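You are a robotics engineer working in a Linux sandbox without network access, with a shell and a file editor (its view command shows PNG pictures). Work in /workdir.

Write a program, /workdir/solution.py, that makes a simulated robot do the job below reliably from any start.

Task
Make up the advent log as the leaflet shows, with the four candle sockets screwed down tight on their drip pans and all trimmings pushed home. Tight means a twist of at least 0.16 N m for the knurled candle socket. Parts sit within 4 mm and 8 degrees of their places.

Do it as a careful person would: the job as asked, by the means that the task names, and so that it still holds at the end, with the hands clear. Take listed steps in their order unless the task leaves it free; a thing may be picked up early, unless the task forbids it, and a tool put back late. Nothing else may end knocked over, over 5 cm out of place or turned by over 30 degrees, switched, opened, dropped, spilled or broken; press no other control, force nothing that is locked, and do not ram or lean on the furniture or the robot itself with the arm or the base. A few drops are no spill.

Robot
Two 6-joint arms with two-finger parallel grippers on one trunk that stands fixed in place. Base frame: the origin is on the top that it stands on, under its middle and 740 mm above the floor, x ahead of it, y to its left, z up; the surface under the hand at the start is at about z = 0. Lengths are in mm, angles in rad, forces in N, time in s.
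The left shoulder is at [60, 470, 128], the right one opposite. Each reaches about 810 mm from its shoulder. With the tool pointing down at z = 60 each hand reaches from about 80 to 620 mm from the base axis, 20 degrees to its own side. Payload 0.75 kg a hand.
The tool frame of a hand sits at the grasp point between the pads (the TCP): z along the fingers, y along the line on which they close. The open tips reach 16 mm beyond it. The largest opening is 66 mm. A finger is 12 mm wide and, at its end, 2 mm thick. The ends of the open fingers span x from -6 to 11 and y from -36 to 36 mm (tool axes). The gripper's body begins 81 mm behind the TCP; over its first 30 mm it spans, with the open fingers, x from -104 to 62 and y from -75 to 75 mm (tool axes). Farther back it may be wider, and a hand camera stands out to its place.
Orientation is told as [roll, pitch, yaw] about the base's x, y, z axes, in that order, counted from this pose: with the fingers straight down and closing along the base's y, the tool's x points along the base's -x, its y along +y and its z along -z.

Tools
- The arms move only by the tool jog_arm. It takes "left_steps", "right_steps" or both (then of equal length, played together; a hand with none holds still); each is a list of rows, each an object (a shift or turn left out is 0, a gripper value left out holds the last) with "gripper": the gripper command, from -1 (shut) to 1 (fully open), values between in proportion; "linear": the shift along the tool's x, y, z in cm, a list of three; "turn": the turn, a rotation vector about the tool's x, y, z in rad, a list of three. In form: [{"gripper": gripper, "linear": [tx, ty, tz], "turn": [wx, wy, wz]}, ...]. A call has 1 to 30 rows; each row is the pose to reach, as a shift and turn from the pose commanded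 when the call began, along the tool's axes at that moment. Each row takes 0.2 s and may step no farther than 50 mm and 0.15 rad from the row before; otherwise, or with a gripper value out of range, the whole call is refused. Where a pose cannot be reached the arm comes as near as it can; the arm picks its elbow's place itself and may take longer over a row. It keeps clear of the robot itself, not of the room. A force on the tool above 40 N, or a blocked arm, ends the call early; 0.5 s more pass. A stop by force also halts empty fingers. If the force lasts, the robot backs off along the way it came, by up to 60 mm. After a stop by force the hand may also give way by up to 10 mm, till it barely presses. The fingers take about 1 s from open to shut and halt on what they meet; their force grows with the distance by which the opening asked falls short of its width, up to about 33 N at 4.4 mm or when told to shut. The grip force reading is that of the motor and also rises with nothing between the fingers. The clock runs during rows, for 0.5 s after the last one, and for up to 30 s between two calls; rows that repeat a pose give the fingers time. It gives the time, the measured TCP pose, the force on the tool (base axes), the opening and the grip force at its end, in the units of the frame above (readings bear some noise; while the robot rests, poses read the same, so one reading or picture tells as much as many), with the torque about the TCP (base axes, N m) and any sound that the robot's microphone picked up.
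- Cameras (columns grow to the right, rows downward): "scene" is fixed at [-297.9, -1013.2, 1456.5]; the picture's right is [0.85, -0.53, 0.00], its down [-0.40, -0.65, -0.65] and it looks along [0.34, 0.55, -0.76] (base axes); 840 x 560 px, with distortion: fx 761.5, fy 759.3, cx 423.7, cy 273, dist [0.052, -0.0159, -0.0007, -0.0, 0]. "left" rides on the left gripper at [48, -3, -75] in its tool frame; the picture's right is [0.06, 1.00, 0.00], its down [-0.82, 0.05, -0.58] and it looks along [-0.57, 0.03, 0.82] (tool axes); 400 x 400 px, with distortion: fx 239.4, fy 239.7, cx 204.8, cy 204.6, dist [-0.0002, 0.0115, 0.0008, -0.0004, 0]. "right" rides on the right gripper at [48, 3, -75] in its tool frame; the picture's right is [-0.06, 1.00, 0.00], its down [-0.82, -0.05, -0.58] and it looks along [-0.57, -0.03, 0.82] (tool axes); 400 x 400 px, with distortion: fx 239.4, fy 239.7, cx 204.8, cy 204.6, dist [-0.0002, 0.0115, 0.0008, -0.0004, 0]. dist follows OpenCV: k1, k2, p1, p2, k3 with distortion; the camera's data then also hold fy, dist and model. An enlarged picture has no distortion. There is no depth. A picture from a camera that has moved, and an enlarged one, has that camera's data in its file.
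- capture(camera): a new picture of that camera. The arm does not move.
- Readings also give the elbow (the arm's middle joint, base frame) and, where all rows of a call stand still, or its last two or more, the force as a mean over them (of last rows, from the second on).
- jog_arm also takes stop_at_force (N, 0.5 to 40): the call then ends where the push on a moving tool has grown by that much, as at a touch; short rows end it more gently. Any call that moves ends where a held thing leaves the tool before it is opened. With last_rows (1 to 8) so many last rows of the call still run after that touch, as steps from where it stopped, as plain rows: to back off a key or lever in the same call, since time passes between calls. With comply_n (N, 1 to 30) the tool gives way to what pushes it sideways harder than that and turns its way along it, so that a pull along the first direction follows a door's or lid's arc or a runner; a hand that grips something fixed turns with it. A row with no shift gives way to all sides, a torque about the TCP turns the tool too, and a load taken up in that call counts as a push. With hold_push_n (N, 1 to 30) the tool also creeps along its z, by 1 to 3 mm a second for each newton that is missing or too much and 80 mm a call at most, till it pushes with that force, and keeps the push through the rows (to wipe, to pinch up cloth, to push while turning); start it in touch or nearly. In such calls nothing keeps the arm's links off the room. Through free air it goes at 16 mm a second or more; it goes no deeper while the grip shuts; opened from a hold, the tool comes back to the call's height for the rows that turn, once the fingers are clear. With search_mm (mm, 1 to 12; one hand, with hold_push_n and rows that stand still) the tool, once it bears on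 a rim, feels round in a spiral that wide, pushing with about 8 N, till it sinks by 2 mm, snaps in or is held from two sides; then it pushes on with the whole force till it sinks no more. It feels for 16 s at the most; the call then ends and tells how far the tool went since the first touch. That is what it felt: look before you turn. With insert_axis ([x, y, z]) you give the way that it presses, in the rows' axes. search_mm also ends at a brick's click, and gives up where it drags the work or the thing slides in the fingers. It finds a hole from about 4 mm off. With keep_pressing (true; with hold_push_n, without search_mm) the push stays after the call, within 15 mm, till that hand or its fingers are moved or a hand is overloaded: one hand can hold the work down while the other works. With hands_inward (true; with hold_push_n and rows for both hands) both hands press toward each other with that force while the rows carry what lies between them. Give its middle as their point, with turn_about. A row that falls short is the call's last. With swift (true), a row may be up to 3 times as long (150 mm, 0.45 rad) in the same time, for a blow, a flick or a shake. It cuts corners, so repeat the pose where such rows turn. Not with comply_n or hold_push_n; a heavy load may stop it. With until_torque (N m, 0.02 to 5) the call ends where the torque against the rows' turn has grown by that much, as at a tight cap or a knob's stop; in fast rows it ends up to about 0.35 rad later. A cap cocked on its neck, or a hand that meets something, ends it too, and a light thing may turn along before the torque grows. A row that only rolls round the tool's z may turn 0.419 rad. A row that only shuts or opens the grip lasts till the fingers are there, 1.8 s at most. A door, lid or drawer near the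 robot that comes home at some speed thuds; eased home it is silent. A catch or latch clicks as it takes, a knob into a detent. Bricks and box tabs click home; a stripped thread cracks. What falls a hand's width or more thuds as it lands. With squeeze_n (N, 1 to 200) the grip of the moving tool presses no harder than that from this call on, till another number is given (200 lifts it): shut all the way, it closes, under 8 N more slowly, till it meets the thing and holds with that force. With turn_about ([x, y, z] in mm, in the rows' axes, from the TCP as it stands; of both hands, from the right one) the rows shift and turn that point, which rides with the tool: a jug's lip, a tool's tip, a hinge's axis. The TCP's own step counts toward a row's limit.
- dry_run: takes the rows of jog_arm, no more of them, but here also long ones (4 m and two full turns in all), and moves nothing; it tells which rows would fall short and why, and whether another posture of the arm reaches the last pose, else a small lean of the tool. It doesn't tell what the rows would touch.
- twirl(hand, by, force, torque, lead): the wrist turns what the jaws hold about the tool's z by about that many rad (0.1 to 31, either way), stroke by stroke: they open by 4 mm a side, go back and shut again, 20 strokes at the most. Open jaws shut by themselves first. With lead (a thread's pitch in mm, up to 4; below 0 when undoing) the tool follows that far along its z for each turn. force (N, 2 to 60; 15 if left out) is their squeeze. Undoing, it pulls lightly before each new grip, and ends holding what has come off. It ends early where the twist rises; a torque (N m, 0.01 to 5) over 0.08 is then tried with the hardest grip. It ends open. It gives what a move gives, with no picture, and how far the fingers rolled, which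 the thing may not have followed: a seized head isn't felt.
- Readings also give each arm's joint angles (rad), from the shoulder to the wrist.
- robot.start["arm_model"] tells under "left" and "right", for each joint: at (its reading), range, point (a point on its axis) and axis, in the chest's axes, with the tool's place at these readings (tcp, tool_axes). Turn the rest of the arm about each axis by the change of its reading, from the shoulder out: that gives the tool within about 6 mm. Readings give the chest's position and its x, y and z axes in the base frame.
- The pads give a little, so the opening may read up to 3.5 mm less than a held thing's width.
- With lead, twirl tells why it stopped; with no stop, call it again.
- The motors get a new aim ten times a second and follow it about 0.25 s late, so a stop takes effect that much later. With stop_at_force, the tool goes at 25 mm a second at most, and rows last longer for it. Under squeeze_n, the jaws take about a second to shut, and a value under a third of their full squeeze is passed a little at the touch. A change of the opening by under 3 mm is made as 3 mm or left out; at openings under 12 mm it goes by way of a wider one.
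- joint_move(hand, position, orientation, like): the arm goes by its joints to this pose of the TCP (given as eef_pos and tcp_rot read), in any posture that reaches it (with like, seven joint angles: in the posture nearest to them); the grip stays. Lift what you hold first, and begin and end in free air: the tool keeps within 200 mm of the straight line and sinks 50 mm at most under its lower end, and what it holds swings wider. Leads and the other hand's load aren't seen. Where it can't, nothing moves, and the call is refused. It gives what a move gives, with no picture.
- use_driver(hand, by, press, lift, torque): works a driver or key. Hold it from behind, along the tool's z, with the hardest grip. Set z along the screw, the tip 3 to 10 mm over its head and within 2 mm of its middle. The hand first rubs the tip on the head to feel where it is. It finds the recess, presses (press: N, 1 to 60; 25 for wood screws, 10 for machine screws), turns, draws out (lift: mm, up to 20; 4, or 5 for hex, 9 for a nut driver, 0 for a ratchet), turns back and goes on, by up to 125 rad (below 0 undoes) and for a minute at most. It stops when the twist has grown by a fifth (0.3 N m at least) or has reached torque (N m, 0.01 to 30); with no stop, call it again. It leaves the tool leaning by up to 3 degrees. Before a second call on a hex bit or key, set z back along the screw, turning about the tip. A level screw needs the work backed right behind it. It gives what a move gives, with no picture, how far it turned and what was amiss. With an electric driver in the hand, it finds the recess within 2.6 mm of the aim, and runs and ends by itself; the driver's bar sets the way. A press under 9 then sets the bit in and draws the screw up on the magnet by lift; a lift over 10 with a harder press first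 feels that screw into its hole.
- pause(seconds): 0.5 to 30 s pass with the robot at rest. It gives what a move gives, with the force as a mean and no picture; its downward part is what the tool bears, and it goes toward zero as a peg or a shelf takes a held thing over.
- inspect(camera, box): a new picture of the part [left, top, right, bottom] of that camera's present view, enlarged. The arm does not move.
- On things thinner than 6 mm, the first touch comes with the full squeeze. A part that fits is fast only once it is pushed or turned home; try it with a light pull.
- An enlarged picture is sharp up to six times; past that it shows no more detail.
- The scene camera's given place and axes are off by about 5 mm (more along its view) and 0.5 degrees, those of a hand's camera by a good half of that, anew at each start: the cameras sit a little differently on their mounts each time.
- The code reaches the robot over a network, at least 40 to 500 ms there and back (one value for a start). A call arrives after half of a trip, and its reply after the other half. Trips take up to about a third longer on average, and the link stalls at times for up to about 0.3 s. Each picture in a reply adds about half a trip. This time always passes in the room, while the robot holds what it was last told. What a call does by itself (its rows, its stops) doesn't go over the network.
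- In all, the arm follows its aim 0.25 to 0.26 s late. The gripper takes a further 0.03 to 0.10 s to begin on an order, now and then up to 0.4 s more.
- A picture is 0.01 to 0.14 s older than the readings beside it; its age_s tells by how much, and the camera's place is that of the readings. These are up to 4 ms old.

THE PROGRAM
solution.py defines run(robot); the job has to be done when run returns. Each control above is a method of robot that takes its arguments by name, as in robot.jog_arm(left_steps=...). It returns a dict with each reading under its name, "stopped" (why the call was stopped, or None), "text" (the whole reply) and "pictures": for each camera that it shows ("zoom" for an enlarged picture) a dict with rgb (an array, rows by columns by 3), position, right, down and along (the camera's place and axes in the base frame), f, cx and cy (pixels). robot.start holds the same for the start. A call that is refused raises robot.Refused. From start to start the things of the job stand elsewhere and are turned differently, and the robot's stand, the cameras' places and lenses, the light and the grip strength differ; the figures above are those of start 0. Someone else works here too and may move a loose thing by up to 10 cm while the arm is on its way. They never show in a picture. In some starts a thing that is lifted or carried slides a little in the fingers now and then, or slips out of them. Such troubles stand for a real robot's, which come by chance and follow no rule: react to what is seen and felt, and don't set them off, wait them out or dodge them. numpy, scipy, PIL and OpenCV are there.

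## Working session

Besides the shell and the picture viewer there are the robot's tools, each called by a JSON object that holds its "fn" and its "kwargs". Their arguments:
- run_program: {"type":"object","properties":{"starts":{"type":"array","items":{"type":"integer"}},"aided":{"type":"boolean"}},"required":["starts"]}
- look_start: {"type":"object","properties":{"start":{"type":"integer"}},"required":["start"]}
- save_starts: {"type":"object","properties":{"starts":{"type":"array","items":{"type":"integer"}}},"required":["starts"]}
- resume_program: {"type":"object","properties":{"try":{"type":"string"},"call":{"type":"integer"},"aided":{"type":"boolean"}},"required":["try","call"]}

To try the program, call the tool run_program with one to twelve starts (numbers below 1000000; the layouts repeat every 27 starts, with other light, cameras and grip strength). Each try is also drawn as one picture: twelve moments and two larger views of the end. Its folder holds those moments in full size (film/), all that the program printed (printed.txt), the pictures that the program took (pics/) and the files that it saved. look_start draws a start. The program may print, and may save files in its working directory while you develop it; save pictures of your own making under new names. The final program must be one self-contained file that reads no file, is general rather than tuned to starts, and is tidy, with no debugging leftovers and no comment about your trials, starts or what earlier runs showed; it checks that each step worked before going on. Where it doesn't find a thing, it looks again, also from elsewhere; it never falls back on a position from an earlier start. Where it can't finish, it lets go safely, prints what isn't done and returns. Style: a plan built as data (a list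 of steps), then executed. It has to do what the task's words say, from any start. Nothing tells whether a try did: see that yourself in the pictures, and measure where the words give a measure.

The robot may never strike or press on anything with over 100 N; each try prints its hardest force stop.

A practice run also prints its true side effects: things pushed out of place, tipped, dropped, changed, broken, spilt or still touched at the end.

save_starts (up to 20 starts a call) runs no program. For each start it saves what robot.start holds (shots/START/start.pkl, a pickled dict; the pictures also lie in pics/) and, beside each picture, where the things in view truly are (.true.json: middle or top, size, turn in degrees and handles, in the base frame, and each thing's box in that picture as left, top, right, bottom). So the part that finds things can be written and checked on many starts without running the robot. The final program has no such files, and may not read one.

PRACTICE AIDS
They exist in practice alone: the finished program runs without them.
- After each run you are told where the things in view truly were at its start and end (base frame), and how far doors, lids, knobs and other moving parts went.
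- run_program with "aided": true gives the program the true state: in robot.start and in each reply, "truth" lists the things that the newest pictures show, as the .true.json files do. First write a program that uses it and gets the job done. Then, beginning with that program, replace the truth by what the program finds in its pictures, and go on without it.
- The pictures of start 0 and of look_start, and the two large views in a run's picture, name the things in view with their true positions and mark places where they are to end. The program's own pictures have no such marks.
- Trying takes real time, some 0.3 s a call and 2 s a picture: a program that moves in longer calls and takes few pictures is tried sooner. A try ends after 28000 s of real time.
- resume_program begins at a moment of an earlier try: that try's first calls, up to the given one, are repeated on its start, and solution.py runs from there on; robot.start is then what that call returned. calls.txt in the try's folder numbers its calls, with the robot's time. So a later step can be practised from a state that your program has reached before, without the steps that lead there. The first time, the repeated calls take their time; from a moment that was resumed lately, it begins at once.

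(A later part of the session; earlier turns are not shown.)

View /workdir/v/a.png

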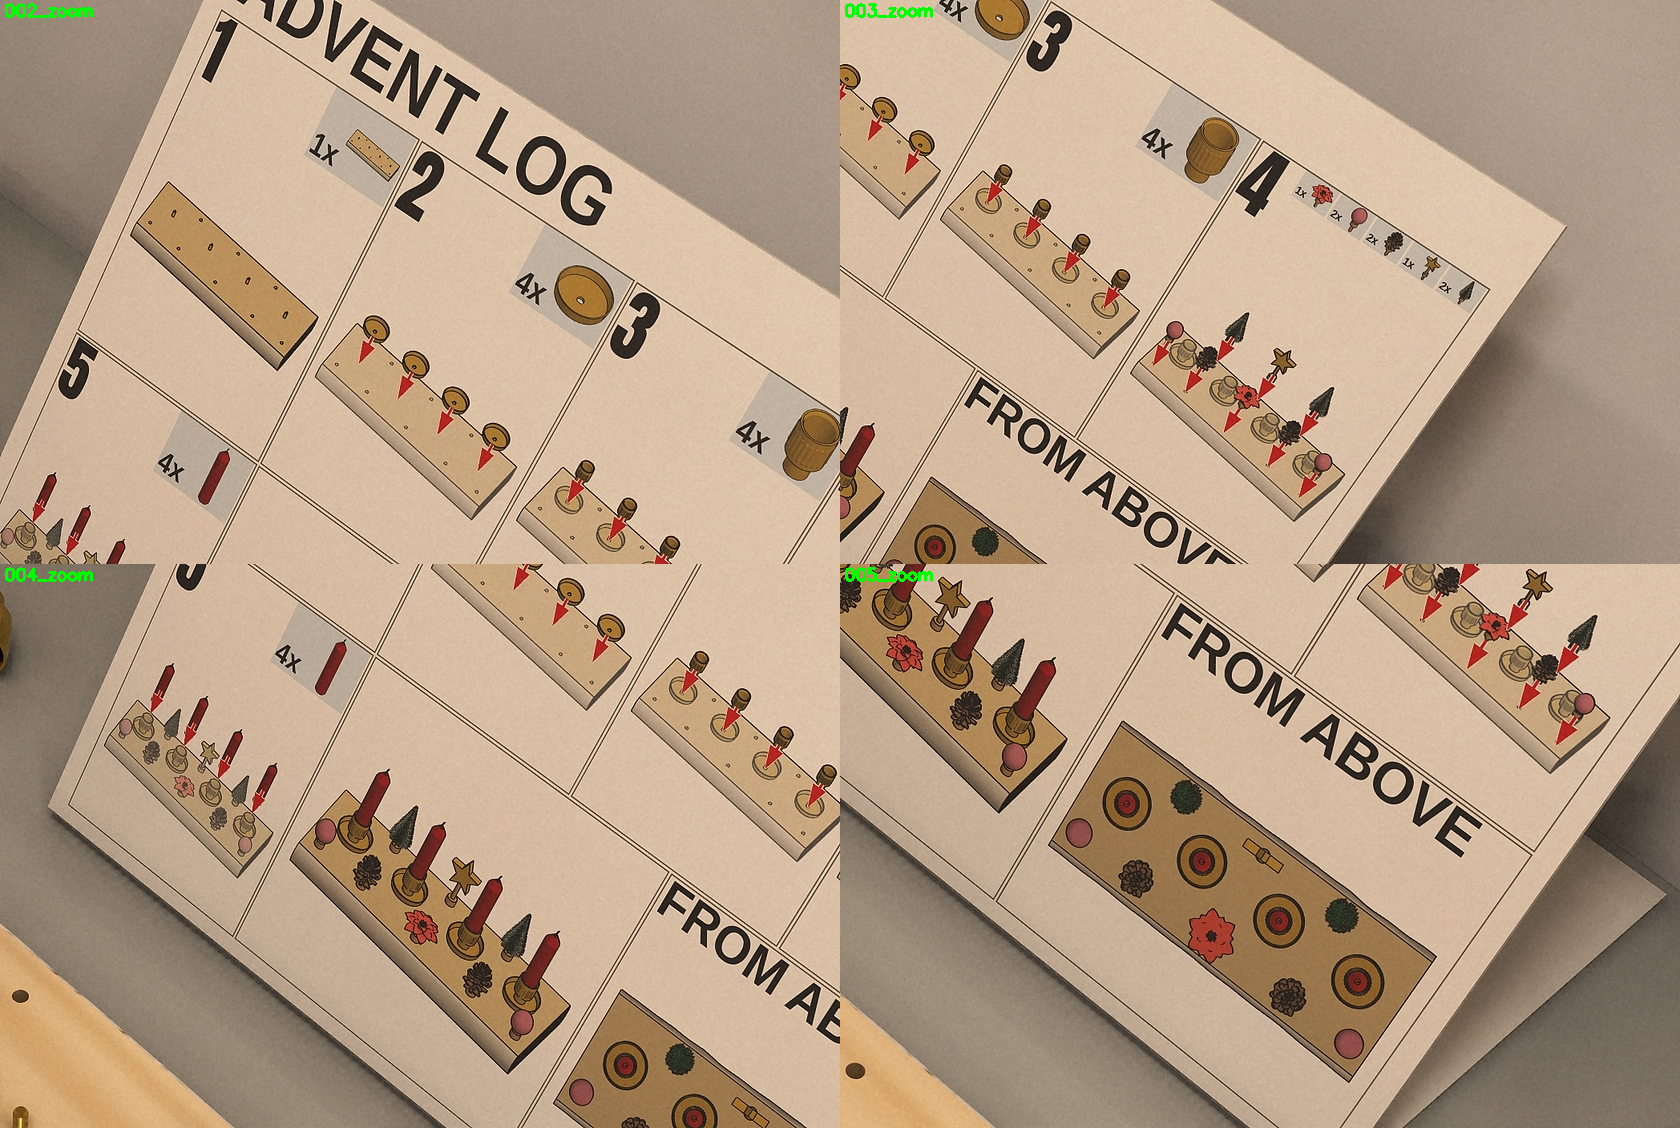

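View /workdir/v/b.png

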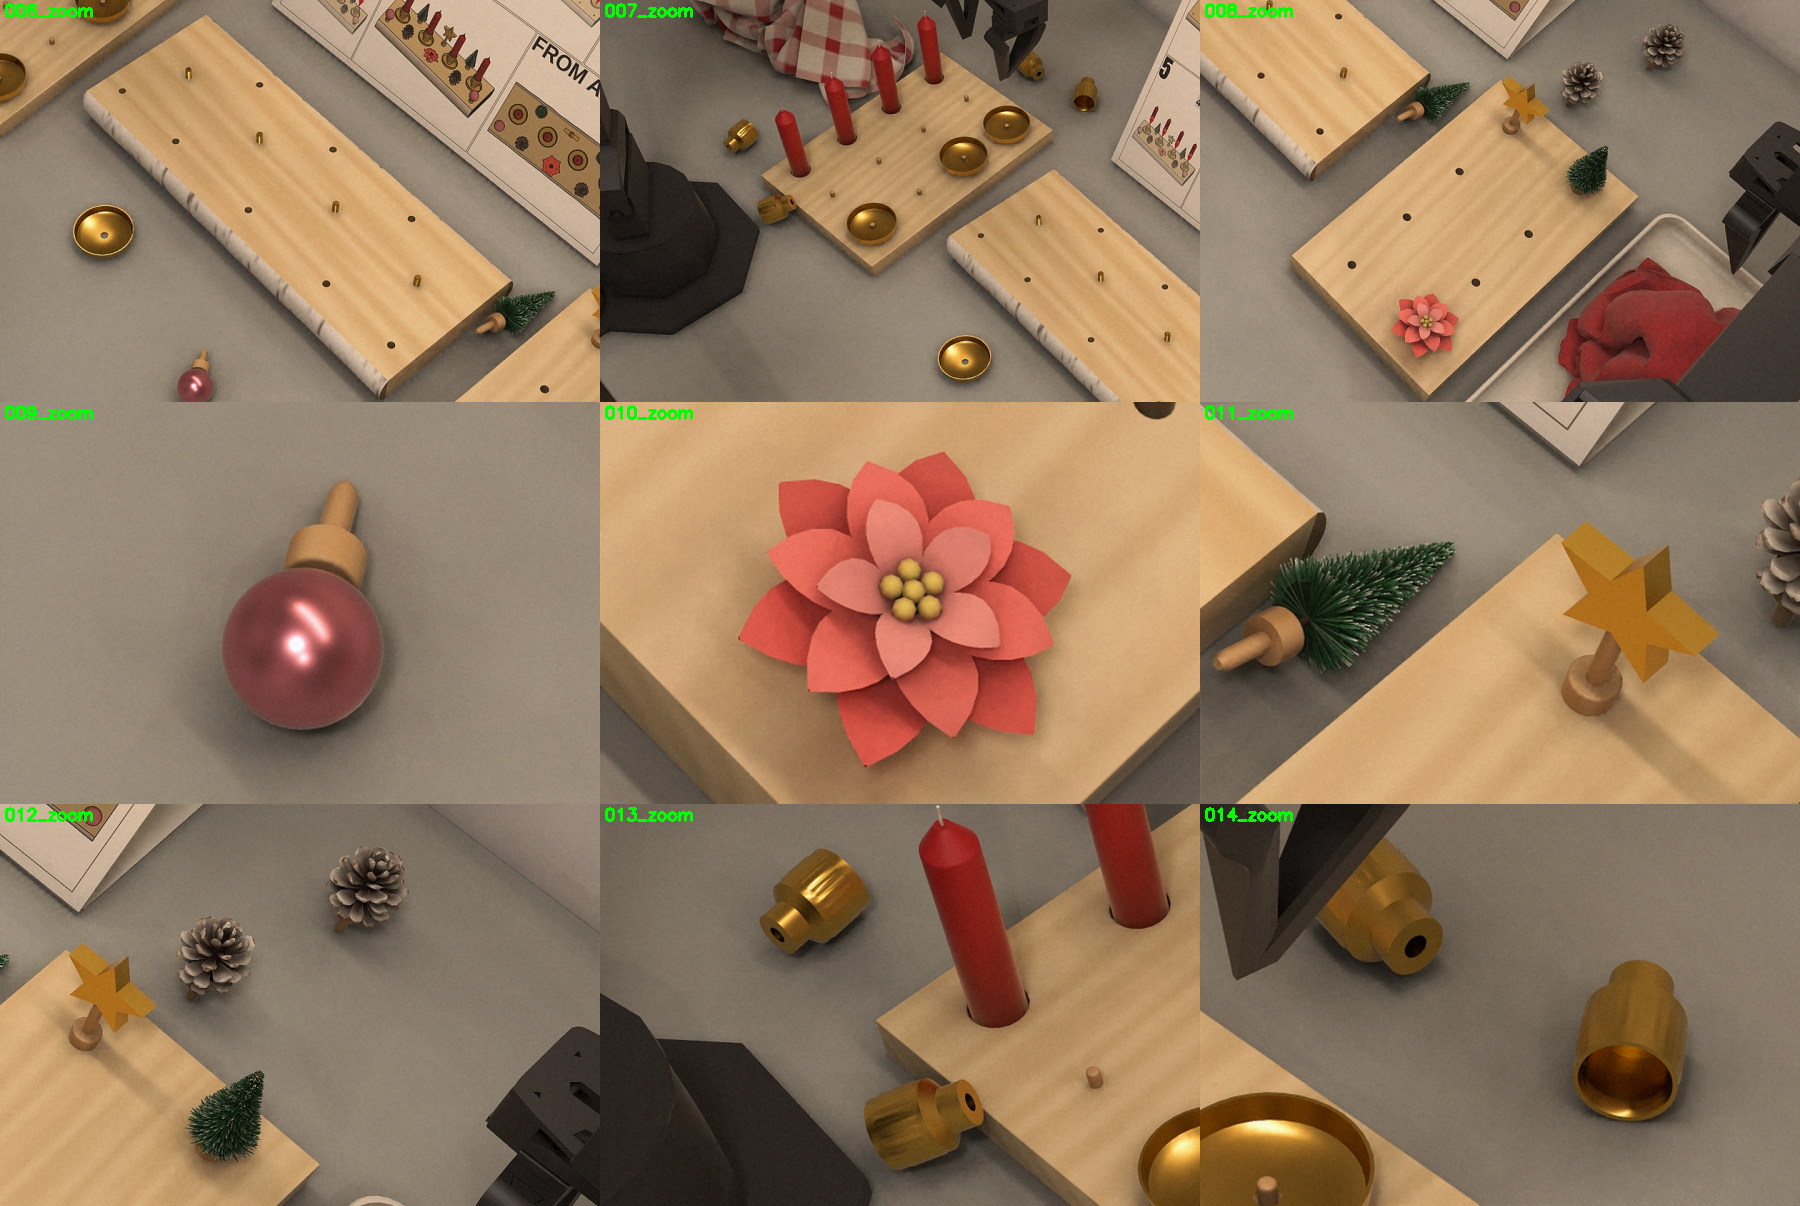

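View /workdir/runs/004_start4/film.png

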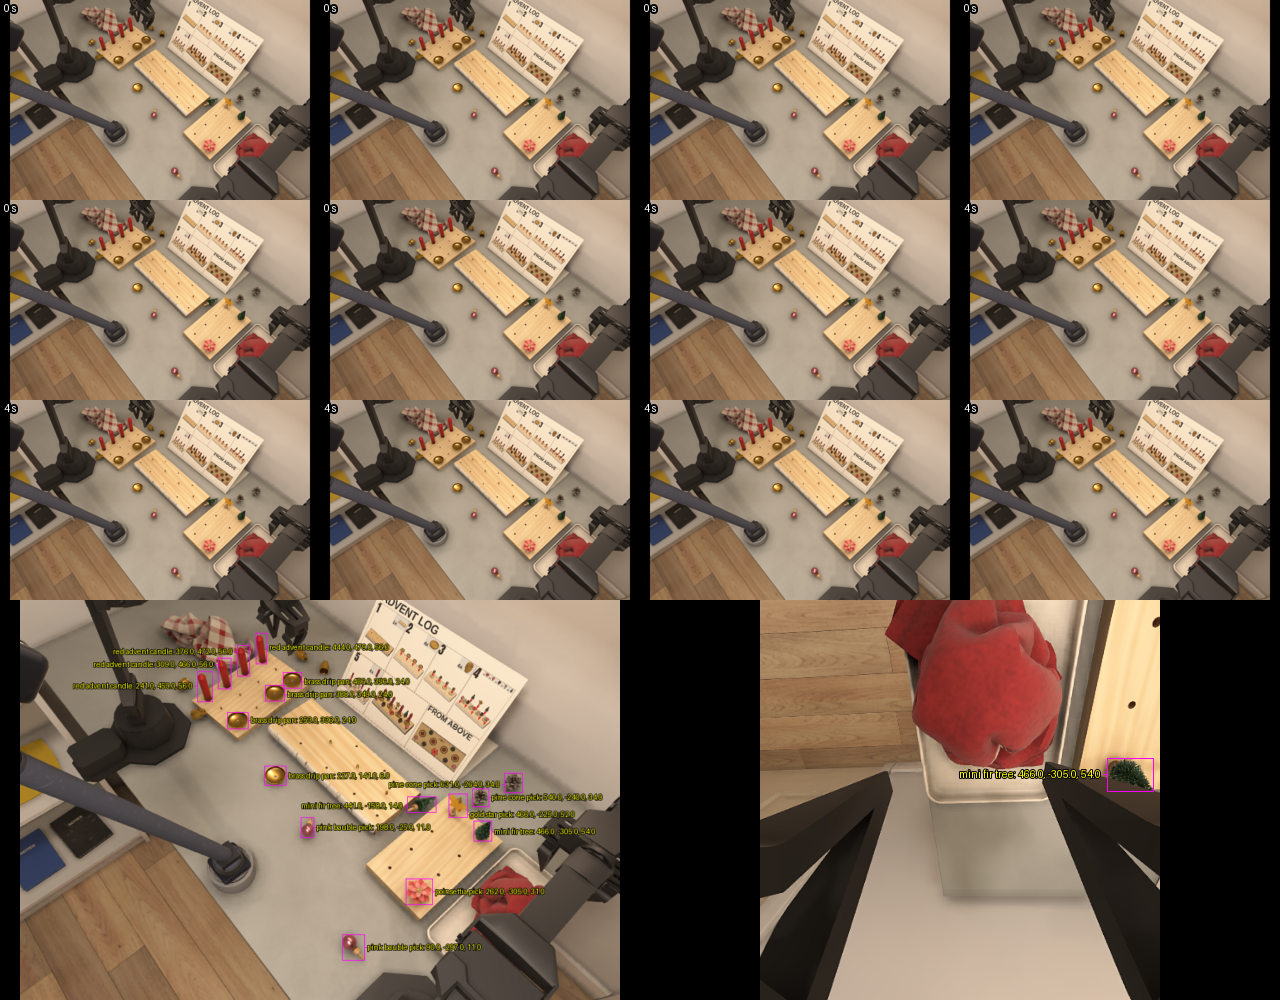

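```bash
cd /workdir; python3 -c "
import pickle,numpy as np
np.set_printoptions(precision=4,suppress=True,linewidth=150)
from scipy.spatial.transform import Rotation as Ro
for s in [0,1,4,7,18]:
  d=pickle.load(open(f'shots/{s}/start.pkl','rb'))
  for h in ['left','right']:
    m=d['arm_model'][h]
    q=np.array(m['at']);P=np.array(m['point']);A=np.array(m['axis'])
    T=np.eye(4);T[:3,:3]=np.array(m['tool_axes']).T;T[:3,3]=m['tcp']
    # undo to zero
    for i in range(7):
        if i==2: continue
        a=A[i]/np.linalg.norm(A[i]);R=Ro.from_rotvec(-q[i]*a).as_matrix();p=P[i].copy()
        for j in range(i+1,7): P[j]=R@(P[j]-p)+p;A[j]=R@A[j]
        T[:3,3]=R@(T[:3,3]-p)+p;T[:3,:3]=R@T[:3,:3]
    print(s,h,P.ravel(),T[:3,3]); 
    if s==0: print(A,T)
    p=d['pictures'][h]
    R=Ro.from_euler('xyz',d[h+'_tcp_rot']).as_matrix()@np.diag([-1,1,-1.])
    print('   cam',R.T@(p['position']-d[h+'_eef_pos']),R.T@p['right'],R.T@p['along'],p['f'],p['cx'],p['cy'])
"
```

```text
0 left [ 60.     470.     -48.      60.     470.       0.      60.     470.       0.     119.5342 470.0271 300.0532 119.5966 469.9758 500.1071 119.5624
 469.9447 600.0776 119.5854 470.0231 704.8838] [119.512  469.9604 799.8882]
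[[ 0.      0.     -1.    ]
 [ 0.      1.      0.    ]
 [ 0.      0.      0.    ]
 [ 0.      1.     -0.    ]
 [-0.     -0.     -1.    ]
 [ 0.      1.      0.0001]
 [-0.0001  0.     -1.    ]] [[  1.       0.0008  -0.0007 119.512 ]
 [ -0.0008   1.      -0.     469.9604]
 [  0.0007   0.       1.     799.8882]
 [  0.       0.       0.       1.    ]]
   cam [ 47.2232  -2.9287 -74.6006] [0.0611 0.9981 0.0015] [-0.5744  0.0338  0.8178] 239.4 204.8 204.6
0 right [  60.     -470.      -48.       60.     -470.        0.       60.     -470.        0.      119.5201 -469.9802  300.0398  119.5549 -469.9744
  500.0445  119.5351 -470.0128  600.0906  119.562  -469.97    704.9034] [ 119.503  -469.9967  799.8143]
[[ 0.      0.      1.    ]
 [-0.0001  1.      0.    ]
 [ 0.      0.      0.    ]
 [-0.0001  1.      0.    ]
 [-0.     -0.      1.    ]
 [-0.0002  1.      0.0001]
 [-0.0001 -0.      1.    ]] [[   1.       -0.0009   -0.0009  119.503 ]
 [   0.0009    1.       -0.     -469.9967]
 [   0.0009    0.        1.      799.8143]
 [   0.        0.        0.        1.    ]]
   cam [ 47.3737   3.9443 -75.2294] [-0.0587  0.9983  0.0008] [-0.5743 -0.0344  0.8178] 239.4 204.8 204.6
1 left [ 60.     470.     -48.      60.     470.      -0.      60.     470.      -0.     119.5963 469.9925 300.0715 119.6801 470.0175 499.999  119.6893
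 470.0354 600.0427 119.7133 469.9672 704.7496] [119.6642 470.0105 799.7555]
   cam [ 47.1203  -2.2183 -74.995 ] [0.0615 0.9981 0.0017] [-0.5738  0.034   0.8183] 239.4 204.8 204.6
1 right [  60.     -470.      -48.       60.     -470.        0.       60.     -470.        0.      119.5935 -470.0084  300.0485  119.5625 -470.0224
  500.0348  119.5948 -470.0294  600.0133  119.6199 -469.9602  704.7218] [ 119.5463 -469.9627  799.729 ]
   cam [ 48.3      2.8009 -74.9464] [-0.0579  0.9984  0.0002] [-0.574  -0.0335  0.8182] 239.4 204.8 204.6
4 left [ 60.     470.     -48.      60.     470.       0.      60.     470.       0.     119.5318 469.9429 300.0231 119.5711 469.9701 500.0361 119.4912
 470.0086 600.0869 119.4753 469.9785 704.895 ] [119.4822 470.0067 799.9029]
   cam [ 48.4433  -2.6723 -74.7398] [ 0.0597  0.9982 -0.0011] [-0.5748  0.0354  0.8176] 239.4 204.8 204.6
4 right [  60.     -470.      -48.       60.     -470.        0.       60.     -470.        0.      119.613  -469.9726  299.9926  119.5863 -469.9722
  499.9263  119.623  -469.972   599.895   119.5541 -470.0185  704.6009] [ 119.4934 -469.9791  799.6062]
   cam [ 47.1527   1.6499 -75.0357] [-0.0614  0.9981 -0.0017] [-0.5745 -0.034   0.8178] 239.4 204.8 204.6
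7 left [ 60.     470.     -48.      60.     470.       0.      60.     470.       0.     119.5617 469.9879 300.0677 119.5835 470.0146 500.0466 119.5928
 469.989  600.0046 119.5704 469.9818 704.7143] [119.4515 469.9593 799.722 ]
   cam [ 47.3682  -1.7475 -74.5979] [ 0.0595  0.9983 -0.0021] [-0.5745  0.036   0.8178] 239.4 204.8 204.6
7 right [  60.     -470.      -48.       60.     -470.       -0.       60.     -470.       -0.      119.5244 -469.9928  300.0198  119.4655 -470.0632
  500.0119  119.4892 -470.0304  600.0149  119.4432 -470.0657  704.7205] [ 119.4405 -470.0466  799.7256]
   cam [ 48.2263   1.9709 -75.3819] [-0.0603  0.9982 -0.0028] [-0.5731 -0.0324  0.8189] 239.4 204.8 204.6
18 left [ 60.     470.     -48.      60.     470.       0.      60.     470.       0.     119.5785 469.9928 300.0421 119.6025 470.0194 499.9864 119.6238
 469.9998 599.9951 119.62   470.0574 704.7012] [119.5513 470.0621 799.7063]
   cam [ 47.3238  -2.1772 -74.6876] [ 0.0604  0.9981 -0.0014] [-0.5739  0.0359  0.8181] 239.4 204.8 204.6
18 right [  60.     -470.      -48.       60.     -470.        0.       60.     -470.        0.      119.4838 -469.9504  300.0713  119.5364 -470.0477
  500.1441  119.4904 -470.0466  600.095   119.4319 -469.9703  704.8002] [ 119.3713 -469.9734  799.8046]
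   cam [ 48.2803   2.4507 -75.3638] [-0.0583  0.9983 -0.0009] [-0.5744 -0.0327  0.818 ] 239.4 204.8 204.6
```

```bash
cd /workdir; cat > kin.py <<'E'
import numpy as np, cv2
from scipy.spatial.transform import Rotation as Ro
np.set_printoptions(precision=3,suppress=True,linewidth=160)
DOWN=np.diag([-1.,1,-1])
def rot(v): return cv2.Rodrigues(np.asarray(v,float))[0]
def rvec(R): return Ro.from_matrix(R).as_rotvec()
def unit(v): v=np.asarray(v,float); return v/np.linalg.norm(v)
def rpy2R(r): return Ro.from_euler('xyz',r).as_matrix()@DOWN
def R2rpy(R): return Ro.from_matrix(R@DOWN).as_euler('xyz')
SIDE={'left':1,'right':-1}
LINK=[np.array(v,float) for v in ([0,0,0],[0,0,0],[59.55,0,300],[0,0,200],[0,0,100],[0,0,104.8])]
LO=np.array([-3.054,-1.815,.035,-3.054,-1.833,-3.054]);HI=np.array([3.054,1.222,3.107,3.054,2.199,3.054])
def q6(hand,q7):
    s=-SIDE[hand]; q=np.delete(np.array(q7,float),2); return q*[s,1,1,s,1,s]
def fk(hand,q,full=False):
    p=np.array([60,470*SIDE[hand],128.]);R=np.eye(3);P=[];A=[]
    for i,ax in enumerate([2,1,1,2,1,2]):
        p=p+R@LINK[i]; a=np.eye(3)[ax]; P.append(p);A.append(R@a); R=R@rot(a*q[i])
    p=p+R@[0,0,95.]
    return (p,R,np.array(P),np.array(A)) if full else (p,R)
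def ik(hand,p,R):
    w=p-R[:,2]*199.8-[60,470*SIDE[hand],128.]
    q0=np.arctan2(w[1],w[0]); r=np.hypot(w[0],w[1]); d=np.hypot(r,w[2]); L=np.hypot(59.55,300);a0=np.arctan2(59.55,300)
    c=(d*d-L*L-300**2)/(2*L*300)
    if abs(c)>1: return None
    e=np.arccos(c); s=np.arctan2(r,w[2])-np.arctan2(300*np.sin(e),L+300*c)
    q1=s-a0;q2=e+a0
    M=(rot([0,0,q0])@rot([0,q1+q2,0])).T@R
    q4=np.arccos(np.clip(M[2,2],-1,1));q3=np.arctan2(M[1,2],M[0,2]);q5=np.arctan2(M[2,1],-M[2,0])
    q=np.array([q0,q1,q2,q3,q4,q5])
    return q if np.all(q>LO) and np.all(q<HI) else None
E
cat > solution.py <<'E'
import sys; sys.path.insert(0,'/workdir')
from kin import *
import pickle,time
def run(robot):
    rec=[]
    def call(name,**k):
        t=time.time()
        try: r=getattr(robot,name)(**k)
        except robot.Refused as e:
            print('refused',name,e); return None
        rec.append((name,k,r)); print(name,round(time.time()-t,2),end='; ')
        return r
    def jm(h,p,R):
        r=call('joint_move',hand=h,position=[float(x) for x in p],orientation=[float(x) for x in R2rpy(R)])
        if r: print(h,np.array(p),'err',np.array(r[h+'_eef_pos'])-p,np.degrees(rvec(rpy2R(r[h+'_tcp_rot'])@R.T)),r[h+'_wrist_force'],r['time_s'],r['stopped'])
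        return r
    jm('left',[300,470,300],DOWN); jm('right',[300,-470,300],DOWN)
    call('capture',camera='scene')
    s=robot.start['pictures']['scene']
    def px(P):
        d=np.array(P)-s['position'];z=d@s['along'];return np.array([s['f']*(d@s['right'])/z+s['cx'],s['fy']*(d@s['down'])/z+s['cy']])
    def zoom(P,w):
        u=px(P); return call('inspect',camera='scene',box=[int(u[0]-w*.75),int(u[1]-w/2),int(u[0]+w*.75),int(u[1]+w/2)])
    zoom([370,40,30],220); zoom([360,380,30],220); zoom([360,-280,30],220)
    rng=np.random.default_rng(1)
    for h in ('left','right'):
        n=0
        while n<16:
            yaw=rng.uniform(-1.6,1.6);tl=rng.uniform(-.3,.7)*(n%2);az=rng.uniform(-1.2,1.2)-SIDE[h]*.8
            R=rot([0,0,az])@rot([0,-tl,0])@rot([0,0,yaw-az])@DOWN
            tgt=np.array([370,40+SIDE[h]*rng.uniform(0,120),35])
            along=R@[-.45,0,.89]
            c=tgt-along*rng.uniform(230,330)
            p=c-R@[48,0,-75]
            if p[2]<150 or p[0]>420 or ik(h,p,R) is None: continue
            if jm(h,p,R) is None: continue
            n+=1
            r=call('capture',camera=h)
            print(len(r.get('truth',[])),[t['name'][:8] for t in r.get('truth',[])][-5:])
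            zoom(p,100)
        p=np.array([300,SIDE[h]*150,200.]);jm(h,p,DOWN)
        for ax in range(3):
            for d in [.1,.1,.1,.2,.2,.5,-.1,-.1,-.1,-.2,-.2,-.5]:
                v=[0,0,0];v[ax]=d
                r=call('jog_arm',**{h+'_steps':[{'linear':v}]})
                print(v,np.array(r[h+'_eef_pos'])-p,r[h+'_tcp_rot'],r[h+'_wrist_force'])
        jm(h,[300,SIDE[h]*470,300],DOWN)
    pickle.dump(rec,open('rec.pkl','wb'))
E
python3 -c "
from kin import *
import pickle
d=pickle.load(open('shots/0/start.pkl','rb'))
for h in SIDE:
    q=q6(h,d[h+'_joint angles']);p,R=fk(h,q);print(p,d[h+'_eef_pos'],R2rpy(R),d[h+'_tcp_rot'],q,ik(h,p,R))
"
```

```text
[298.79  191.508 296.148] [298.5, 191.3, 296.5] [0.008 0.007 0.   ] [0.009, 0.007, 0.0] [-0.862  0.061  1.267 -0.     1.824 -0.862] [-0.862  0.061  1.267 -0.     1.824 -0.862]
[352.089 -43.784 223.361] [351.9, -43.6, 223.4] [-0.013  0.009  0.001] [-0.012, 0.009, 0.001] [0.97  0.696 0.524 0.    1.937 0.969] [0.97  0.696 0.524 0.    1.937 0.969]
```

{"fn": "run_program", "kwargs": {"starts": [4,0], "aided": true}}

```text
start 4: the program ran to its end; ended at 128 s after 178 calls; force stops 0; side effects: none; picture: runs/005_start4/film.png
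truly, at the start (base frame, mm): brass drip pan middle [253.0, 336.0, 24.0], turned -84.0 degrees; red advent candle middle [241.0, 459.0, 56.0], turned -84.0 degrees; brass drip pan middle [227.0, 141.0, 6.0], turned -180.0 degrees; red advent candle middle [309.0, 466.0, 56.0], turned -84.0 degrees; brass drip pan middle [388.0, 349.0, 24.0], turned -84.0 degrees; red advent candle middle [376.0, 472.0, 56.0], turned -84.0 degrees; brass drip pan middle [456.0, 356.0, 24.0], turned -84.0 degrees; red advent candle middle [444.0, 479.0, 56.0], turned -84.0 degrees; mini fir tree middle [466.0, -305.0, 54.0], turned -90.0 degrees; mini fir tree middle [441.0, -158.0, 14.0], turned 97.0 degrees; gold star pick middle [466.0, -225.0, 52.0], turned -90.0 degrees; pine cone pick middle [631.0, -264.0, 34.0], turned -6.0 degrees; pine cone pick middle [540.0, -240.0, 34.0], turned 88.0 degrees; pink bauble pick middle [198.0, -25.0, 11.0], turned -51.0 degrees; pink bauble pick middle [90.0, -297.0, 11.0], turned -177.0 degrees; poinsettia pick middle [262.0, -305.0, 31.0], turned -90.0 degrees
truly, at the end (base frame, mm): brass drip pan middle [253.0, 336.0, 24.0], turned -84.0 degrees; red advent candle middle [241.0, 459.0, 56.0], turned -84.0 degrees; brass drip pan middle [227.0, 141.0, 6.0], turned -180.0 degrees; red advent candle middle [309.0, 466.0, 56.0], turned -84.0 degrees; brass drip pan middle [388.0, 349.0, 24.0], turned -84.0 degrees; red advent candle middle [376.0, 472.0, 56.0], turned -84.0 degrees; brass drip pan middle [456.0, 356.0, 24.0], turned -84.0 degrees; red advent candle middle [444.0, 479.0, 56.0], turned -84.0 degrees; mini fir tree middle [466.0, -305.0, 54.0], turned -90.0 degrees; mini fir tree middle [441.0, -158.0, 14.0], turned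 97.0 degrees; gold star pick middle [466.0, -225.0, 52.0], turned -90.0 degrees; pine cone pick middle [631.0, -264.0, 34.0], turned -6.0 degrees; pine cone pick middle [540.0, -240.0, 34.0], turned 88.0 degrees; pink bauble pick middle [198.0, -25.0, 11.0], turned -51.0 degrees; pink bauble pick middle [90.0, -297.0, 11.0], turned -177.0 degrees; poinsettia pick middle [262.0, -305.0, 31.0], turned -90.0 degrees
, 3.8, -0.9]
jog_arm 0.47; [-0.1, 0, 0] [ -9.6   0.7 -13.3] [-0.031, 0.019, 0.0] [0.2, 1.1, -1.9]
jog_arm 0.67; [-0.2, 0, 0] [ -8.4   0.1 -13.3] [-0.03, 0.019, 0.0] [1.0, 2.2, -1.0]
jog_arm 0.46; [-0.2, 0, 0] [ -6.3   0.  -11.6] [-0.024, 0.015, -0.002] [-3.5, -3.5, -4.8]
jog_arm 0.46; [-0.5, 0, 0] [-1.6 -0.9 -8.7] [-0.018, 0.011, 0.0] [-4.5, -4.9, -4.6]
jog_arm 0.47; [0, 0.1, 0] [-0.8 -0.4 -7.4] [-0.014, 0.007, 0.0] [-4.7, -6.8, -4.3]
jog_arm 0.46; [0, 0.1, 0] [-0.7 -0.2 -7.2] [-0.014, 0.007, 0.0] [-4.6, -6.7, -4.5]
jog_arm 0.46; [0, 0.1, 0] [-0.4  0.8 -5.7] [-0.01, 0.005, 0.0] [-5.8, -8.1, -5.1]
jog_arm 0.47; [0, 0.2, 0] [ 0.1  2.  -5.2] [-0.01, 0.005, 0.0] [-5.6, -8.3, -4.2]
jog_arm 0.71; [0, 0.2, 0] [ 0.1  4.2 -5.6] [-0.012, 0.005, 0.0] [-5.6, -8.4, -4.4]
jog_arm 0.48; [0, 0.5, 0] [-0.2  8.9 -4.8] [-0.01, 0.005, 0.0] [-5.0, -7.8, -4.1]
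jog_arm 0.46; [0, -0.1, 0] [-0.2  9.6 -5.5] [-0.012, 0.005, 0.0] [-2.0, -3.2, -2.1]
jog_arm 0.48; [0, -0.1, 0] [-0.2  9.6 -5.5] [-0.012, 0.005, 0.0] [-1.4, -2.5, 0.3]
jog_arm 0.45; [0, -0.1, 0] [-0.2  9.6 -5.5] [-0.012, 0.005, 0.0] [0.6, 1.9, 1.6]
jog_arm 0.46; [0, -0.2, 0] [ 0.3  8.5 -6.4] [-0.014, 0.009, 0.0] [3.1, 5.5, 3.5]
jog_arm 0.48; [0, -0.2, 0] [ 0.3  6.5 -8.6] [-0.021, 0.012, -0.002] [4.6, 5.8, 2.2]
jog_arm 0.48; [0, -0.5, 0] [  0.6   2.2 -13.1] [-0.031, 0.021, -0.002] [6.2, 10.0, 2.5]
jog_arm 0.7; [0, 0, 0.1] [  0.6   2.2 -14.2] [-0.03, 0.019, -0.002] [5.3, 8.7, 3.9]
jog_arm 0.48; [0, 0, 0.1] [  0.5   2.2 -15.5] [-0.03, 0.019, -0.002] [6.3, 8.9, 3.9]
jog_arm 0.46; [0, 0, 0.1] [  0.5   2.1 -15.6] [-0.03, 0.019, -0.002] [6.4, 7.9, 3.2]
jog_arm 0.47; [0, 0, 0.2] [  0.5   1.8 -17.8] [-0.03, 0.019, -0.002] [5.6, 8.4, 3.4]
jog_arm 0.47; [0, 0, 0.2] [  0.1   1.  -20.5] [-0.031, 0.021, -0.002] [7.2, 9.8, 2.8]
jog_arm 0.45; [0, 0, 0.5] [ -0.4   0.7 -25. ] [-0.03, 0.019, -0.002] [5.7, 8.7, 2.6]
jog_arm 0.46; [0, 0, -0.1] [ -0.4   0.7 -25.1] [-0.03, 0.019, -0.002] [3.2, 4.7, 0.5]
jog_arm 0.46; [0, 0, -0.1] [ -0.4   0.6 -25. ] [-0.03, 0.019, -0.002] [2.6, 2.1, -1.7]
jog_arm 0.71; [0, 0, -0.1] [ -0.6   0.4 -24.8] [-0.03, 0.021, -0.002] [0.3, 1.2, -4.0]
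jog_arm 0.45; [0, 0, -0.2] [ -1.   -0.6 -23.9] [-0.035, 0.023, -0.002] [-1.3, -0.8, -6.3]
jog_arm 0.46; [0, 0, -0.2] [ -1.3  -0.6 -23.5] [-0.035, 0.024, -0.002] [-1.4, -0.6, -5.6]
jog_arm 0.47; [0, 0, -0.5] [ -0.9  -0.3 -19. ] [-0.035, 0.024, -0.002] [-1.2, -0.8, -5.7]
joint_move 1.11; right [ 300 -470  300] err [ 5.4  0.9 -5.1] [0.114 0.688 0.057] [7.7, 0.6, 4.3] 127.6 None

start 0: the program ran to its end; ended at 183 s after 178 calls; force stops 0; side effects: none; picture: runs/005_start0/film.png
truly, at the start (base frame, mm): brass drip pan middle [262.0, 289.0, 24.0], turned -90.0 degrees; red advent candle middle [262.0, 413.0, 56.0], turned -90.0 degrees; brass drip pan middle [436.0, 289.0, 24.0], turned 145.0 degrees; red advent candle middle [330.0, 413.0, 56.0], turned -90.0 degrees; brass drip pan middle [190.0, 285.0, 6.0], turned 167.0 degrees; red advent candle middle [398.0, 413.0, 56.0], turned -90.0 degrees; brass drip pan middle [550.0, 419.0, 6.0], turned 27.0 degrees; red advent candle middle [466.0, 413.0, 56.0], turned -90.0 degrees; mini fir tree middle [519.0, -251.0, 14.0], turned -26.0 degrees; mini fir tree middle [700.0, -202.0, 14.0], turned 65.0 degrees; gold star pick middle [581.0, -388.0, 7.0], turned -132.0 degrees; pine cone pick middle [330.0, -275.0, 40.0], turned -90.0 degrees; pine cone pick middle [398.0, -355.0, 40.0], turned -90.0 degrees; pink bauble pick middle [244.0, -8.0, 11.0], turned -9.0 degrees; pink bauble pick middle [419.0, -219.0, 11.0], turned -104.0 degrees; poinsettia pick middle [205.0, -366.0, 25.0], turned -99.0 degrees
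truly, at the end (base frame, mm): brass drip pan middle [262.0, 289.0, 24.0], turned -90.0 degrees; red advent candle middle [262.0, 413.0, 56.0], turned -90.0 degrees; brass drip pan middle [436.0, 289.0, 24.0], turned 145.0 degrees; red advent candle middle [330.0, 413.0, 56.0], turned -90.0 degrees; brass drip pan middle [190.0, 285.0, 6.0], turned 167.0 degrees; red advent candle middle [398.0, 413.0, 56.0], turned -90.0 degrees; brass drip pan middle [550.0, 419.0, 6.0], turned 27.0 degrees; red advent candle middle [466.0, 413.0, 56.0], turned -90.0 degrees; mini fir tree middle [519.0, -251.0, 14.0], turned -26.0 degrees; mini fir tree middle [700.0, -202.0, 14.0], turned 65.0 degrees; gold star pick middle [581.0, -388.0, 7.0], turned -132.0 degrees; pine cone pick middle [330.0, -275.0, 40.0], turned -90.0 degrees; pine cone pick middle [398.0, -355.0, 40.0], turned -90.0 degrees; pink bauble pick middle [244.0, -8.0, 11.0], turned -9.0 degrees; pink bauble pick middle [419.0, -219.0, 11.0], turned -104.0 degrees; poinsettia pick middle [205.0, -366.0, 25.0], turned -99.0 degrees
002] [3.0, 3.5, 0.1]
jog_arm 0.57; [-0.1, 0, 0] [ -9.4   0.8 -13.5] [-0.032, 0.021, 0.002] [1.4, 2.8, -0.9]
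jog_arm 0.57; [-0.2, 0, 0] [ -8.1   0.3 -13.4] [-0.03, 0.021, 0.002] [-0.9, 1.3, -3.7]
jog_arm 0.57; [-0.2, 0, 0] [ -6.8  -0.1 -12.6] [-0.028, 0.019, 0.002] [-2.9, -2.9, -4.4]
jog_arm 0.59; [-0.5, 0, 0] [-2.3 -0.6 -8.4] [-0.019, 0.014, 0.0] [-5.5, -5.1, -4.3]
jog_arm 0.59; [0, 0.1, 0] [-1.7  0.3 -7.1] [-0.016, 0.011, 0.0] [-5.2, -6.5, -3.8]
jog_arm 0.82; [0, 0.1, 0] [-1.5  0.7 -6.3] [-0.014, 0.011, 0.0] [-5.4, -6.7, -4.8]
jog_arm 0.57; [0, 0.1, 0] [-1.3  1.  -5.9] [-0.014, 0.009, 0.0] [-5.0, -8.2, -3.8]
jog_arm 0.59; [0, 0.2, 0] [-0.7  2.7 -4.7] [-0.012, 0.007, 0.002] [-5.5, -8.5, -3.3]
jog_arm 0.57; [0, 0.2, 0] [-0.5  4.6 -5.5] [-0.012, 0.007, 0.002] [-5.3, -9.6, -4.8]
jog_arm 0.57; [0, 0.5, 0] [-0.2  8.6 -5.7] [-0.012, 0.007, 0.002] [-6.4, -8.6, -4.7]
jog_arm 0.56; [0, -0.1, 0] [-0.6  9.3 -5.6] [-0.012, 0.009, 0.002] [-3.6, -5.4, -2.3]
jog_arm 0.56; [0, -0.1, 0] [-0.6  9.4 -5.6] [-0.012, 0.009, 0.002] [-2.6, -1.3, -0.2]
jog_arm 0.58; [0, -0.1, 0] [-0.5  9.4 -5.6] [-0.012, 0.009, 0.002] [-0.4, -0.8, 0.8]
jog_arm 0.82; [0, -0.2, 0] [ 0.2  8.3 -6.4] [-0.014, 0.009, 0.002] [2.8, 4.2, 2.6]
jog_arm 0.58; [0, -0.2, 0] [ 0.3  6.2 -8.9] [-0.021, 0.014, 0.0] [3.6, 6.3, 2.4]
jog_arm 0.58; [0, -0.5, 0] [  0.6   2.4 -13. ] [-0.03, 0.021, 0.0] [5.8, 9.2, 3.2]
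jog_arm 0.56; [0, 0, 0.1] [  0.5   1.7 -14.9] [-0.031, 0.023, 0.0] [6.4, 9.0, 3.8]
jog_arm 0.59; [0, 0, 0.1] [  0.9   1.9 -15.1] [-0.03, 0.021, 0.0] [5.7, 9.5, 3.6]
jog_arm 0.57; [0, 0, 0.1] [  1.3   1.8 -15.4] [-0.028, 0.021, 0.0] [5.6, 7.8, 2.8]
jog_arm 0.56; [0, 0, 0.2] [  0.7   1.  -18.3] [-0.03, 0.023, 0.0] [6.6, 8.7, 2.7]
jog_arm 0.57; [0, 0, 0.2] [  0.7   0.9 -19.6] [-0.028, 0.021, 0.0] [6.0, 8.2, 3.9]
jog_arm 0.65; [0, 0, 0.5] [  0.6   0.6 -23.6] [-0.026, 0.019, 0.0] [5.9, 8.2, 3.5]
jog_arm 0.81; [0, 0, -0.1] [  0.6   0.5 -23.7] [-0.026, 0.019, 0.0] [4.4, 7.7, 2.0]
jog_arm 0.56; [0, 0, -0.1] [  0.5   0.3 -23.7] [-0.026, 0.019, 0.0] [-0.4, 0.3, -2.8]
jog_arm 0.57; [0, 0, -0.1] [ -0.1  -0.1 -23.4] [-0.03, 0.021, 0.0] [-1.3, -0.1, -3.7]
jog_arm 0.57; [0, 0, -0.2] [ -0.2  -0.6 -22.6] [-0.032, 0.023, 0.0] [-1.1, -2.9, -4.9]
jog_arm 0.59; [0, 0, -0.2] [ -0.5  -0.7 -21.1] [-0.033, 0.025, 0.0] [-1.0, -2.1, -5.8]
jog_arm 0.57; [0, 0, -0.5] [ -0.3  -0.6 -17. ] [-0.033, 0.025, 0.0] [-1.1, -1.4, -4.9]
joint_move 1.22; right [ 300 -470  300] err [ 5.6  1.3 -5.2] [-0.001  1.089  0.057] [7.3, 0.9, 4.3] 183.0 None
```

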